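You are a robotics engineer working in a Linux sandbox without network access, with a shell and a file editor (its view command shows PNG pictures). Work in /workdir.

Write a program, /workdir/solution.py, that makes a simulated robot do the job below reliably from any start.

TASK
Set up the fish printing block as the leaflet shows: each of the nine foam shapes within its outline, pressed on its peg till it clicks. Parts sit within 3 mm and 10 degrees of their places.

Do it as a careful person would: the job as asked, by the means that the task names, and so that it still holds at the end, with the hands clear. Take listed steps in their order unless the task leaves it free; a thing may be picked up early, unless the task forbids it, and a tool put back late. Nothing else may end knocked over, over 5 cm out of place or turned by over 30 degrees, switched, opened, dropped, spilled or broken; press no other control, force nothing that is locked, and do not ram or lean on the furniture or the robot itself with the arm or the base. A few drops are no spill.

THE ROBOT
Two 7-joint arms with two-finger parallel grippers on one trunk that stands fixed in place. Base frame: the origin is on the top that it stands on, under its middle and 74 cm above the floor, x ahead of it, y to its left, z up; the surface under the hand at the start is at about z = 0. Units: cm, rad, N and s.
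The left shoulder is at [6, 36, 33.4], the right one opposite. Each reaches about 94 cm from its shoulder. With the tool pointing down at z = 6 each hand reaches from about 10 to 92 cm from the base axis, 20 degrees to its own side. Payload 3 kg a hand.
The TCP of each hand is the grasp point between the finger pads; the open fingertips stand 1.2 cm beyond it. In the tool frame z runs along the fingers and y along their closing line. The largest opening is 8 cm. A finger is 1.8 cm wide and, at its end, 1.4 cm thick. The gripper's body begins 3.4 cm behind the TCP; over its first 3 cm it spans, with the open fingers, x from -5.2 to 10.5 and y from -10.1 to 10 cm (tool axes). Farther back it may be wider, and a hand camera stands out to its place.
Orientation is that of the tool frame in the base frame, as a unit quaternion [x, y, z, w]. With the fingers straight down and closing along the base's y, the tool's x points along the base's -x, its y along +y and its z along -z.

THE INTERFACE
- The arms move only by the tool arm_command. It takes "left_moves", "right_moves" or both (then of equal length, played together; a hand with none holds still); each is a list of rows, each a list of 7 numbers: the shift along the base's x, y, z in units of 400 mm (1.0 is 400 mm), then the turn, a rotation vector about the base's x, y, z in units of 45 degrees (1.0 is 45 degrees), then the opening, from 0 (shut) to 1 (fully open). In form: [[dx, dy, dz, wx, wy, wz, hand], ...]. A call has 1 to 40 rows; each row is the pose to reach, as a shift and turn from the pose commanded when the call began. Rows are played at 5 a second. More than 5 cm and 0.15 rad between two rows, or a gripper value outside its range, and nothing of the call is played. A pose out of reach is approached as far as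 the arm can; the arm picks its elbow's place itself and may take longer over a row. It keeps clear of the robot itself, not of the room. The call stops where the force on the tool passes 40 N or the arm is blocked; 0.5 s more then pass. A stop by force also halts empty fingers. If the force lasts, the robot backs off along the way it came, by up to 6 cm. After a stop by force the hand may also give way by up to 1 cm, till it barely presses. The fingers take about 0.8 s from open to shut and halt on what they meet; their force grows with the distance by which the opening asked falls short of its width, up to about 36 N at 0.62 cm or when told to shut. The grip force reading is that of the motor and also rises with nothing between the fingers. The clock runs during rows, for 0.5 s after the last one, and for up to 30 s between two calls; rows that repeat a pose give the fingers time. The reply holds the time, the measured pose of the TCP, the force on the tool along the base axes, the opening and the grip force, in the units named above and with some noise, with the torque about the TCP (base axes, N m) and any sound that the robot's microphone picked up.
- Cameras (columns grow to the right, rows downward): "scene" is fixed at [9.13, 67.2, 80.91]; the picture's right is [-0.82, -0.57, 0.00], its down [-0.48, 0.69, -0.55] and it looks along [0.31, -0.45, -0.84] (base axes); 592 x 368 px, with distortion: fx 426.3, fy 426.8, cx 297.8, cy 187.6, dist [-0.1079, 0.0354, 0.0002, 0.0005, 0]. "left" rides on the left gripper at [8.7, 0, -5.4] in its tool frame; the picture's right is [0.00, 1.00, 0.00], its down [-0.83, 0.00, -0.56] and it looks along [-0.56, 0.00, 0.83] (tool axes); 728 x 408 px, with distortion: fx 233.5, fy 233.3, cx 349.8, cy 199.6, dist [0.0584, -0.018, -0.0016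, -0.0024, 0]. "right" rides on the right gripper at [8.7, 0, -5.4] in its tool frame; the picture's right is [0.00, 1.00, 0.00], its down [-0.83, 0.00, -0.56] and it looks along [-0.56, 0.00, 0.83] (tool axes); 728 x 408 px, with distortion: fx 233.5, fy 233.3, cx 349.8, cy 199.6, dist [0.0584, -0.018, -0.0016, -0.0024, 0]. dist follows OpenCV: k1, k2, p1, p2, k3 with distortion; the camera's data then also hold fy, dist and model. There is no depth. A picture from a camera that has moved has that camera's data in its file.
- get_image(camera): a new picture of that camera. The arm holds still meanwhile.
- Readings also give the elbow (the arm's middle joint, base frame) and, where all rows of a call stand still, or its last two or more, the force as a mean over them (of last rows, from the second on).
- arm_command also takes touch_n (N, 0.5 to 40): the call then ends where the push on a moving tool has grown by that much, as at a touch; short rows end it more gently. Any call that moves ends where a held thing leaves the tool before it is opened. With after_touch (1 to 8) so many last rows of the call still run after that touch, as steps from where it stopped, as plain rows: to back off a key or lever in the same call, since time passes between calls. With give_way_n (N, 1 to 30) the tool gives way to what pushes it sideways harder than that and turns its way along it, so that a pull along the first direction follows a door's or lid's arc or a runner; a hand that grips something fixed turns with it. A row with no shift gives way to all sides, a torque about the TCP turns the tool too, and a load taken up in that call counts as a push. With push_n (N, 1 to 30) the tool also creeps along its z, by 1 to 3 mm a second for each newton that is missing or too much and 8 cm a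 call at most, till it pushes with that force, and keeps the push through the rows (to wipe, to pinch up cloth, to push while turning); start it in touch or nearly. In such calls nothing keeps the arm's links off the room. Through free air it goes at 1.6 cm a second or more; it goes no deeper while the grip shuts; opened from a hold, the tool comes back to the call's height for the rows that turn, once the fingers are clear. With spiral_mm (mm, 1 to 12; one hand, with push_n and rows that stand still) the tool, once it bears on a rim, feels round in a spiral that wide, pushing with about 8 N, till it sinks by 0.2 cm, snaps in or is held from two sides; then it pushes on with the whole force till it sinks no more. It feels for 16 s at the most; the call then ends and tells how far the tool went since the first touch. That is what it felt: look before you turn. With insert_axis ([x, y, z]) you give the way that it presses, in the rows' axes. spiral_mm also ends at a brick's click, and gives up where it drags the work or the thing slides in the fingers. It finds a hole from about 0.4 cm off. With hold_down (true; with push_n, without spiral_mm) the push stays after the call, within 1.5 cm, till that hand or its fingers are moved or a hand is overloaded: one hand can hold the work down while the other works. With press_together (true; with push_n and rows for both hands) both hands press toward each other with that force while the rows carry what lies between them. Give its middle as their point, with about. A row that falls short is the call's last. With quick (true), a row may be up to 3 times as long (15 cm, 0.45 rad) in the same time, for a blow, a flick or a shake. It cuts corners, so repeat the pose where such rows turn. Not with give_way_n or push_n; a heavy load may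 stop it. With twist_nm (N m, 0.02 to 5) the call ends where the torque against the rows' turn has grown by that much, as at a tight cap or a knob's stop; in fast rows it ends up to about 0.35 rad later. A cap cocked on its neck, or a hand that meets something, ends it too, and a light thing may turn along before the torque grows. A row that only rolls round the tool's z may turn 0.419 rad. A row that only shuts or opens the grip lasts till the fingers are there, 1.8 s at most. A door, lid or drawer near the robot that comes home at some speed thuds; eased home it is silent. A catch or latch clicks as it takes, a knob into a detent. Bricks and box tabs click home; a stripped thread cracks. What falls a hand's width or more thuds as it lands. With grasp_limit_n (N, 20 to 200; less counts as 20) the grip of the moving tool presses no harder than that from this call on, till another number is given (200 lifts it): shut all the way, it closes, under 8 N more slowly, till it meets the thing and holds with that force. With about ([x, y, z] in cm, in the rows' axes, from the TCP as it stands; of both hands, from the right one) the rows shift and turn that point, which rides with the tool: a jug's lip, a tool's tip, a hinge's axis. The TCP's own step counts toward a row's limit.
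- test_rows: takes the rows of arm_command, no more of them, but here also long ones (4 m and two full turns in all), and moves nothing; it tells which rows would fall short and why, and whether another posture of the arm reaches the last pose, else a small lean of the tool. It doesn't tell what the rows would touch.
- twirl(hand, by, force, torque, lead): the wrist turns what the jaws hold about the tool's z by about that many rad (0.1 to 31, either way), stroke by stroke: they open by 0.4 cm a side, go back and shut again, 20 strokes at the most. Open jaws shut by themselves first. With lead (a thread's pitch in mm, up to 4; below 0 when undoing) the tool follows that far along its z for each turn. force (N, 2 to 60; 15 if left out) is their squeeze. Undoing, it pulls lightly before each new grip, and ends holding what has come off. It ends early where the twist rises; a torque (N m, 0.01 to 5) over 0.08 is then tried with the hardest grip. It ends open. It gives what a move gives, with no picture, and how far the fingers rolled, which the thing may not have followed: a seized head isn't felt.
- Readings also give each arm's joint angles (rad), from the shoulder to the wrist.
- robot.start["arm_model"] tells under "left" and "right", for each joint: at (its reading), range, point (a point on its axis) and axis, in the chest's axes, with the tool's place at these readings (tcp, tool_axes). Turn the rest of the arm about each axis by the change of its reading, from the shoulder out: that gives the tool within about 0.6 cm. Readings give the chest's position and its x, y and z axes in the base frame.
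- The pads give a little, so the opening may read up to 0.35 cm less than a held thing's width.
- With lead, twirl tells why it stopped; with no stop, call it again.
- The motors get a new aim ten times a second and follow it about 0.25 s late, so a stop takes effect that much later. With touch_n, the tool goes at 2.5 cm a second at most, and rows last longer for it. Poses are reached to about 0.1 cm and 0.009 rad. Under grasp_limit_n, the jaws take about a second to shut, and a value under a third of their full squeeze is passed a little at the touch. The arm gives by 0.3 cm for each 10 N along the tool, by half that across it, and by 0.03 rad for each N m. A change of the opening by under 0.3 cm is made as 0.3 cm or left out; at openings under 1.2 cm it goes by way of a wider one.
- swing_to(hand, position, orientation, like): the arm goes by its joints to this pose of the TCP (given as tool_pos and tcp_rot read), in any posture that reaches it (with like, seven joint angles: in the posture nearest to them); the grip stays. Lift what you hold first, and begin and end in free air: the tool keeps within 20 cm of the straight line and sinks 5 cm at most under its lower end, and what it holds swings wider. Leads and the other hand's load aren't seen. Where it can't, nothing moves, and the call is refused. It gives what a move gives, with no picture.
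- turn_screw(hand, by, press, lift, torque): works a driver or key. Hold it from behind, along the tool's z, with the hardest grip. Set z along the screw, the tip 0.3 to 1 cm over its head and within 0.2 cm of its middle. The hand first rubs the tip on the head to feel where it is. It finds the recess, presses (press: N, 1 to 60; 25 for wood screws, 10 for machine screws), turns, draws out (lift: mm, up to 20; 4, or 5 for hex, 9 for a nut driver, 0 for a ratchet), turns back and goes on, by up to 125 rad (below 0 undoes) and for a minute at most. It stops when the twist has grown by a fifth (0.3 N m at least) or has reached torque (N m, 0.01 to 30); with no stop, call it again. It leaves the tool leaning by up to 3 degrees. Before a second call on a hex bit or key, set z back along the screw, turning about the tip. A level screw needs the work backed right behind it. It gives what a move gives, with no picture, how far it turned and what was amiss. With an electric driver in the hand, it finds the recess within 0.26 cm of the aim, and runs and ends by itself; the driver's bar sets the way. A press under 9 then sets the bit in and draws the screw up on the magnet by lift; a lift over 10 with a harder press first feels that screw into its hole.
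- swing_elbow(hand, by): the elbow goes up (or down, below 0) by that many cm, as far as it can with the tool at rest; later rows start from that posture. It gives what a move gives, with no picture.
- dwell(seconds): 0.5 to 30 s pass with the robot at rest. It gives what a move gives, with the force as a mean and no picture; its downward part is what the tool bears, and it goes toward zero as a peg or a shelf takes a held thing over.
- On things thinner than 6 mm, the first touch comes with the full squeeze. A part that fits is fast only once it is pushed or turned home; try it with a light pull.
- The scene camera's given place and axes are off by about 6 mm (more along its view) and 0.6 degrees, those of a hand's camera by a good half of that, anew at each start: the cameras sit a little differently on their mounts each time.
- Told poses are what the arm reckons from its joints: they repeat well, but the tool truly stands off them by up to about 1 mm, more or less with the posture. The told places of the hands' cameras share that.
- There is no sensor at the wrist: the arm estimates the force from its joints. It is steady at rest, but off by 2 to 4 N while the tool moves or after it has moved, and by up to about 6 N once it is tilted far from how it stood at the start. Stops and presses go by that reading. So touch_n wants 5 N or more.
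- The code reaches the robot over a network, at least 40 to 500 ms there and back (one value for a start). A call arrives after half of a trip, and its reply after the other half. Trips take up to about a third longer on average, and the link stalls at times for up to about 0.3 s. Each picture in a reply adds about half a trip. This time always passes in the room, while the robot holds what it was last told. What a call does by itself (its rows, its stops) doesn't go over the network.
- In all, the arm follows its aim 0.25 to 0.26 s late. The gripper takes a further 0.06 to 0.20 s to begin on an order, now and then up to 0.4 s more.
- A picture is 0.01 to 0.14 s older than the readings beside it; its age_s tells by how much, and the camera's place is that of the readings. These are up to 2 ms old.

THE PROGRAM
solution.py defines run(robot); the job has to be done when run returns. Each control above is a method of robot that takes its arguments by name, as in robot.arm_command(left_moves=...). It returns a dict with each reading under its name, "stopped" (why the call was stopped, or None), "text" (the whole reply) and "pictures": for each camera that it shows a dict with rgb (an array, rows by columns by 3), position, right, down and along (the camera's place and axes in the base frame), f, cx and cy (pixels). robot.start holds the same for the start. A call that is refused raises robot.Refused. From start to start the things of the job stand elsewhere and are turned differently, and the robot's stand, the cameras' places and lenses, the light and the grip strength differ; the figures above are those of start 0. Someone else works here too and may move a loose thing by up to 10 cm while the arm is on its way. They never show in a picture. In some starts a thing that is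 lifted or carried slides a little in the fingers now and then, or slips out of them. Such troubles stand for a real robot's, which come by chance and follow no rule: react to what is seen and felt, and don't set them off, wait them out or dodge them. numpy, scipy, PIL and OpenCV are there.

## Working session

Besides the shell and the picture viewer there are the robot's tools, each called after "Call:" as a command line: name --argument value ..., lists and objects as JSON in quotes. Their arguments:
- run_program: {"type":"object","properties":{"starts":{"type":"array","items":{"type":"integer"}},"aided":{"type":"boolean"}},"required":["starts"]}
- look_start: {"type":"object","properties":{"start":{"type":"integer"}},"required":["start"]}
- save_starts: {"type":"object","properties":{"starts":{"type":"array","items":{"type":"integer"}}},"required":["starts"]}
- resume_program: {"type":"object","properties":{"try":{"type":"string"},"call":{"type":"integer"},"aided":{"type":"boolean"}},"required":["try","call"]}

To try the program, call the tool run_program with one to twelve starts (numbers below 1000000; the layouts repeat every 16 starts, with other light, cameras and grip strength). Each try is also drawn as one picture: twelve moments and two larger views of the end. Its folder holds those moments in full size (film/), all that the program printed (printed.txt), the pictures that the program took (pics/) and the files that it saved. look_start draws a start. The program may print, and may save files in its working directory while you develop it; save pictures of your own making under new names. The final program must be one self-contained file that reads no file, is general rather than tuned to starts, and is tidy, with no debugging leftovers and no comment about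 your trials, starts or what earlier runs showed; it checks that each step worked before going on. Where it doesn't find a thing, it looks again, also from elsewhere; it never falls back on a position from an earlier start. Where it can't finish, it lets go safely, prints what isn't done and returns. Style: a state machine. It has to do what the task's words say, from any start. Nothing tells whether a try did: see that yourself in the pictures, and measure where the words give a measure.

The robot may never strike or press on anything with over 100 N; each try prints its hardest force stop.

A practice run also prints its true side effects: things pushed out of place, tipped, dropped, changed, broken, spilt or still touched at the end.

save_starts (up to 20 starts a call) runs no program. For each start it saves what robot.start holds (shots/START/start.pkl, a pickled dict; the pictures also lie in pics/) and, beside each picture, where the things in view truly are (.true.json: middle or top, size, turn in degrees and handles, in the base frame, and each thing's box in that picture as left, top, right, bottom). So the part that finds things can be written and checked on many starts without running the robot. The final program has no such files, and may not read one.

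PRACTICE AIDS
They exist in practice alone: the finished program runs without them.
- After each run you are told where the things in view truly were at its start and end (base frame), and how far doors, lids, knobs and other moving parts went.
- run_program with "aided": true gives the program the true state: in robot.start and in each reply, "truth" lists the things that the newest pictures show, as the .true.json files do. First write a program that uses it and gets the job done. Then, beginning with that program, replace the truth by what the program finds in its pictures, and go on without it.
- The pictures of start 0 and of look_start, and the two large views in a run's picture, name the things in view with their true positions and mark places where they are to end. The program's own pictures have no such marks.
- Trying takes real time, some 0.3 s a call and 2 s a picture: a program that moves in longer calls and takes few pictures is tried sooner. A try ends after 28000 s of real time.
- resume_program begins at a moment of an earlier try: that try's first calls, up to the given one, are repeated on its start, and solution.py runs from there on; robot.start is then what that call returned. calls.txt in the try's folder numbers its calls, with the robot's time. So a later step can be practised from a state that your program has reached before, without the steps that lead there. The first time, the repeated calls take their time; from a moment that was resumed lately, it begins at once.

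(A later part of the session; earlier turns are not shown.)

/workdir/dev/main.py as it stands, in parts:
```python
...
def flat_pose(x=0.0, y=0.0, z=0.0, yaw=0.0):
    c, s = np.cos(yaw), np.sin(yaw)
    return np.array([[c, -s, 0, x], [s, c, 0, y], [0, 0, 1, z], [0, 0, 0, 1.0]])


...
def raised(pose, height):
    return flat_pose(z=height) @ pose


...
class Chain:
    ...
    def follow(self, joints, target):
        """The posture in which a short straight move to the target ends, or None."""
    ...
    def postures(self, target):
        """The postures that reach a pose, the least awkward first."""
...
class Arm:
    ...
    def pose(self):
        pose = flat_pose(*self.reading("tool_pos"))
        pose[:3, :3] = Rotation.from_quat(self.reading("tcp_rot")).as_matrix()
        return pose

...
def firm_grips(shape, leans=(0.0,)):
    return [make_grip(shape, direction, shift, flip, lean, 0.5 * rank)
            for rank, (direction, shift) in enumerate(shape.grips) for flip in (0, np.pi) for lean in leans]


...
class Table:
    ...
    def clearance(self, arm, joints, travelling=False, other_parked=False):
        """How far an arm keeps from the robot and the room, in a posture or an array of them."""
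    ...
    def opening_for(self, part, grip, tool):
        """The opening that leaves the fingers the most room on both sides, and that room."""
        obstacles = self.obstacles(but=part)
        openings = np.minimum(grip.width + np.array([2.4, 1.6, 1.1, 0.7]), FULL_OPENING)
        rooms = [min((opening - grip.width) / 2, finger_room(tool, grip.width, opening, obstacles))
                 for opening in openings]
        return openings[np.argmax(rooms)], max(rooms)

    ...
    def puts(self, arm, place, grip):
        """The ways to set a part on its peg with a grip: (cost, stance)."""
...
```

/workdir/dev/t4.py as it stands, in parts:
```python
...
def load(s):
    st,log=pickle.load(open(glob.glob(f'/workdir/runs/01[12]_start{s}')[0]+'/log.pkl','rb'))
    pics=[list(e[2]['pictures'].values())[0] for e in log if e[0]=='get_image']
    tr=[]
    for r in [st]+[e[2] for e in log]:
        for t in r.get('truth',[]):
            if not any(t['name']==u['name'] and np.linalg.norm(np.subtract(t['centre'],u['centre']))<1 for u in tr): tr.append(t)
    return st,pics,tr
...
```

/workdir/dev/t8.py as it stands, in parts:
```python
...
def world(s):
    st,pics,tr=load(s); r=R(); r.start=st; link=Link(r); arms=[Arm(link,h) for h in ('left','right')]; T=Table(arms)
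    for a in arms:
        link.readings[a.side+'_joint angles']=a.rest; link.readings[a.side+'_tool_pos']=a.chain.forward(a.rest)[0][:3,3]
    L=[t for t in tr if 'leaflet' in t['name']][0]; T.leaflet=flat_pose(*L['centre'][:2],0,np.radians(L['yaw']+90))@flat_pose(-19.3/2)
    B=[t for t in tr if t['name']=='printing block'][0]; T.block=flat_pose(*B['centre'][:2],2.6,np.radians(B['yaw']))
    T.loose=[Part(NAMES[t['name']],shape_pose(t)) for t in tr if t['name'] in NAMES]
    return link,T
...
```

```bash
cd /workdir/dev; cat > t9.py <<'E'
from t8 import *
def dbg(s,i,k=0):
  link,T=world(s); pl=PLACES[i]; part=[p for p in T.loose if p.shape is pl.shape][k]; print('==',s,pl.shape.name,part.pose[:2,3])
  for a in T.arms:
    for g in firm_grips(part.shape):
      for turn in part.shape.turns[:2]:
        tool=part.pose@flat_pose(yaw=turn)@g.tool; q=a.chain.postures(tool)
        c=T.clearance(a,q,other_parked=True) if len(q) else []
        f=a.chain.follow(q[0],raised(tool,13)) if len(q) else None
        print(a.side,'room',np.round(T.opening_for(part,g,tool),2),'n',len(q),'clear',np.round(c[:3],1),q[:1].round(1),'above',None if f is None else (f.round(1),T.clearance(a,f).round(1)),'puts',len(list(T.puts(a,pl,g))))
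dbg(18,1); dbg(17,2); dbg(20,4); dbg(25,3)
E
python t9.py | sed 's/np.float64//g; s/array//g'
```

```text
== 18 tail [26.  31.8]
left room [6.6 1.2] n 12 clear [6.2 6.2 6.2] [[-0.6  0.3  0.4  2.9 -2.1  0.1 -1.7]] above None puts 1
left room [6.6 1.2] n 10 clear [1.6 1.6 1.6] [[-0.6  0.3  0.4  2.9 -2.1  0.1  1.4]] above None puts 1
left room [7.8 1.2] n 8 clear [2. 2. 2.] [[-0.3  0.3  0.2  2.9 -2.2  0.1  0.1]] above None puts 1
left room [7.8 1.2] n 12 clear [2. 2. 2.] [[-0.3  0.3  0.2  2.9 -2.2  0.1 -3. ]] above None puts 1
right room [6.6 1.2] n 9 clear [1.6 2.3 0.9] [[ 1.3  0.9 -0.   1.5  0.   0.7 -1.4]] above (([ 1.3,  0.7, -0. ,  1.5,  0. ,  0.9, -1.4]), (-3.3)) puts 1
right room [6.6 1.2] n 7 clear [-0.   0.9  1.6] [[ 1.4  0.9 -0.2  1.5  0.2  0.7  1.6]] above (([ 1.5,  0.7, -0.2,  1.5,  0.2,  0.9,  1.6]), (-4.4)) puts 1
right room [7.8 1.2] n 9 clear [2.  2.  1.7] [[ 1.3  0.9 -0.   1.6  0.   0.7 -3. ]] above (([ 1.3,  0.6, -0. ,  1.6,  0. ,  0.9, -3. ]), (-2.7)) puts 1
right room [7.8 1.2] n 9 clear [2.  2.  1.7] [[ 1.3  0.9 -0.   1.6  0.   0.7  0.2]] above (([ 1.3,  0.6, -0. ,  1.6,  0. ,  0.9,  0.2]), (-2.7)) puts 1
== 17 yellow stripe [46.1 11. ]
left room [7.8 1.2] n 10 clear [-1.2 -1.2 -1.2] [[ 0.5  0.5  0.   2.4 -0.   0.2  1.6]] above (([ 0.5,  0.1,  0. ,  2.5, -0. ,  0.5,  1.6]), (4.6)) puts 1
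left room [7.8 1.2] n 13 clear [-1.2 -1.2 -1.2] [[ 0.5  0.5  0.   2.4 -0.   0.2 -1.6]] above (([ 0.5,  0.1,  0. ,  2.5, -0. ,  0.5, -1.6]), (4.6)) puts 1
left room [5.1 1.2] n 13 clear [0.7 0.7 0.7] [[ 0.6  0.5  0.   2.4 -0.   0.2  0. ]] above (([ 0.6,  0.1,  0. ,  2.5, -0. ,  0.5,  0. ]), (6.5)) puts 1
left room [5.1 1.2] n 10 clear [-1. -1. -1.] [[ 0.6  0.5  0.   2.4 -0.   0.2 -3.1]] above (([ 0.6,  0.1,  0. ,  2.5, -0. ,  0.5, -3.1]), (4.8)) puts 1
right room [7.8 1.2] n 11 clear [-1.2 -1.2 -1.2] [[ 0.9  0.7 -0.   1.9  0.   0.5 -0.2]] above (([ 0.9,  0.5, -0. ,  1.9,  0. ,  0.8, -0.2]), (4.6)) puts 1
right room [7.8 1.2] n 8 clear [-1.2 -1.2 -1.2] [[ 0.7  0.7  0.1  1.9 -0.2  0.5 -3.2]] above (([ 0.7,  0.5,  0.2,  1.9, -0.1,  0.8, -3.2]), (4.6)) puts 1
right room [5.1 1.2] n 10 clear [0.7 0.7 0.7] [[0.9 0.7 0.  1.9 0.  0.5 1.4]] above (([0.9, 0.4, 0. , 2. , 0. , 0.7, 1.4]), (6.5)) puts 1
right room [5.1 1.2] n 11 clear [-1. -1. -1.] [[ 0.9  0.7 -0.   1.9  0.   0.5 -1.7]] above (([ 0.9,  0.4,  0. ,  2. ,  0. ,  0.7, -1.7]), (4.8)) puts 1
== 20 green stripe [17.2 22.2]
left room [7.8 1.2] n 5 clear [0. 0. 0.] [[ 0.3  0.3  0.2  2.9 -2.4  0.1  0.2]] above None puts 1
left room [7.8 1.2] n 10 clear [0. 0. 0.] [[ 1.3  0.3 -0.2  2.9  2.4  0.1 -0.7]] above None puts 1
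left room [6.3 1.2] n 10 clear [3.4 3.4 3.4] [[ 1.4  0.3 -0.2  2.9  2.4  0.1  0.9]] above None puts 1
left room [6.3 1.2] n 7 clear [-1.3 -1.3 -1.3] [[ 1.4  0.3 -0.2  2.9  2.4  0.1 -2.2]] above None puts 1
right room [7.8 1.2] n 11 clear [0. 0. 0.] [[ 1.4  0.7  0.   2.  -0.   0.5 -2.3]] above (([ 1.4,  0.4,  0. ,  2. , -0. ,  0.7, -2.3]), (-0.3)) puts 1
right room [7.8 1.2] n 11 clear [0. 0. 0.] [[ 1.4  0.7  0.   2.  -0.   0.5  0.8]] above (([ 1.4,  0.4,  0. ,  2. , -0. ,  0.7,  0.8]), (-0.3)) puts 1
right room [6.3 1.2] n 11 clear [1.8 1.8 1.8] [[ 1.4  0.7  0.   2.  -0.   0.5 -0.7]] above (([ 1.4,  0.4,  0. ,  2.1, -0. ,  0.7, -0.7]), (-0.7)) puts 1
right room [6.3 1.2] n 3 clear [-1.3 -1.3 -1.3] [[ 0.8  0.8  0.5  2.  -0.7  0.6 -3.4]] above (([ 0.7,  0.5,  0.7,  2. , -0.5,  0.8, -3.5]), (-0.7)) puts 1
== 25 red stripe [ 25.5 -28.9]
left room [7.99 1.2 ] n 1 clear [-1.5] [[ 1.9  1.  -0.7  1.6  0.8  0.8  1.7]] above (([ 2. ,  0.8, -0.8,  1.7,  0.7,  1. ,  1.8]), (-5.8)) puts 2
left room [7.99 1.2 ] n 9 clear [1.7 1.8 1.7] [[ 1.3  0.9 -0.   1.6  0.   0.6 -1. ]] above (([ 1.3,  0.6, -0. ,  1.7,  0. ,  0.8, -1. ]), (-1.6)) puts 2
left room [7.99 1.2 ] n 9 clear [1.7 1.8 1.7] [[ 1.3  0.9 -0.   1.6  0.   0.6 -1. ]] above (([ 1.3,  0.6, -0. ,  1.7,  0. ,  0.8, -1. ]), (-1.6)) puts 2
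left room [7.99 1.2 ] n 1 clear [-1.5] [[ 1.9  1.  -0.7  1.6  0.8  0.8  1.7]] above (([ 2. ,  0.8, -0.8,  1.7,  0.7,  1. ,  1.8]), (-5.8)) puts 2
left room [4.8 1.2] n 9 clear [3.3 3.7 2.7] [[ 1.3  0.9 -0.   1.6  0.   0.6  0.6]] above (([ 1.3,  0.6, -0. ,  1.7,  0. ,  0.8,  0.6]), (-1.6)) puts 2
left room [4.8 1.2] n 9 clear [3.3 3.7 2.7] [[ 1.3  0.9 -0.   1.6  0.   0.6 -2.5]] above (([ 1.3,  0.6, -0. ,  1.7,  0. ,  0.8, -2.5]), (-1.6)) puts 2
left room [4.8 1.2] n 9 clear [3.3 3.7 2.7] [[ 1.3  0.9 -0.   1.6  0.   0.6 -2.5]] above (([ 1.3,  0.6, -0. ,  1.7,  0. ,  0.8, -2.5]), (-1.6)) puts 2
left room [4.8 1.2] n 9 clear [3.3 3.7 2.7] [[ 1.3  0.9 -0.   1.6  0.   0.6  0.6]] above (([ 1.3,  0.6, -0. ,  1.7,  0. ,  0.8,  0.6]), (-1.6)) puts 2
right room [7.99 1.2 ] n 11 clear [3.5 3.5 3.5] [[-0.4  0.3  0.4  2.9 -2.1  0.1  1.1]] above None puts 2
right room [7.99 1.2 ] n 12 clear [1.7 1.7 1.7] [[-0.4  0.3  0.4  2.9 -2.1  0.1 -2. ]] above None puts 2
right room [7.99 1.2 ] n 12 clear [1.7 1.7 1.7] [[-0.4  0.3  0.4  2.9 -2.1  0.1 -2. ]] above None puts 2
right room [7.99 1.2 ] n 11 clear [3.5 3.5 3.5] [[-0.4  0.3  0.4  2.9 -2.1  0.1  1.1]] above None puts 2
right room [4.8 1.2] n 10 clear [3.7 3.7 3.7] [[ 1.1  0.3 -0.4  2.9  2.1  0.1 -0.6]] above None puts 2
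right room [4.8 1.2] n 7 clear [3.7 3.7 3.8] [[-0.4  0.3  0.4  2.9 -2.1  0.1 -0.5]] above None puts 2
right room [4.8 1.2] n 7 clear [3.7 3.7 3.8] [[-0.4  0.3  0.4  2.9 -2.1  0.1 -0.5]] above None puts 2
right room [4.8 1.2] n 10 clear [3.7 3.7 3.7] [[ 1.1  0.3 -0.4  2.9  2.1  0.1 -0.6]] above None puts 2
```

```bash
cd /workdir; python -c "
import pickle,glob
s,l=pickle.load(open('runs/010_start2/log.pkl','rb'))
print(repr(l[107][2]['stopped']), l[106][2]['stopped'], s.keys())
for f in sorted(glob.glob('runs/00[5-9]*/log.pkl')):
    s,l=pickle.load(open(f,'rb'))
    for i,(n,k,r) in enumerate(l):
        if n=='test_rows' or r.get('stopped'): print(f,i,n,repr(r.get('stopped')),r['text'][-300:] if n=='test_rows' else '')
"; grep -h -i -A3 "test_rows\|short" runs/00[34]*/printed.txt | head -20; cat runs/010_start2/calls.txt | head -12
```

```text
"stopped in row 6 (left hand): the force on the tool changed by as much as was asked; the commanded pose now lies on the row's line, as far along as the tool got" None dict_keys(['stopped', 'text', 't', 'left_tool_pos', 'left_tcp_rot', 'left_ft_force', 'left_ft_torque', 'left_opening', 'left_grip_force', 'left_joint angles', 'left_elbow', 'right_tool_pos', 'right_tcp_rot', 'right_ft_force', 'right_ft_torque', 'right_opening', 'right_grip_force', 'right_joint angles', 'right_elbow', 'chest position', 'chest axes', 'truth', 'pictures', 'arm_model'])
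runs/007_start2/log.pkl 45 swing_to 'stopped (left hand): the held thing left the tool; the commanded pose is now the measured one' 
1 1.2 s arm_command
2 2.9 s swing_to
3 4.2 s arm_command
4 6.1 s swing_to
5 8.7 s swing_to
6 8.8 s get_image
7 11.3 s swing_to
8 11.4 s get_image
9 13.3 s swing_to
10 13.4 s get_image
11 16.5 s swing_to
12 16.6 s get_image
```

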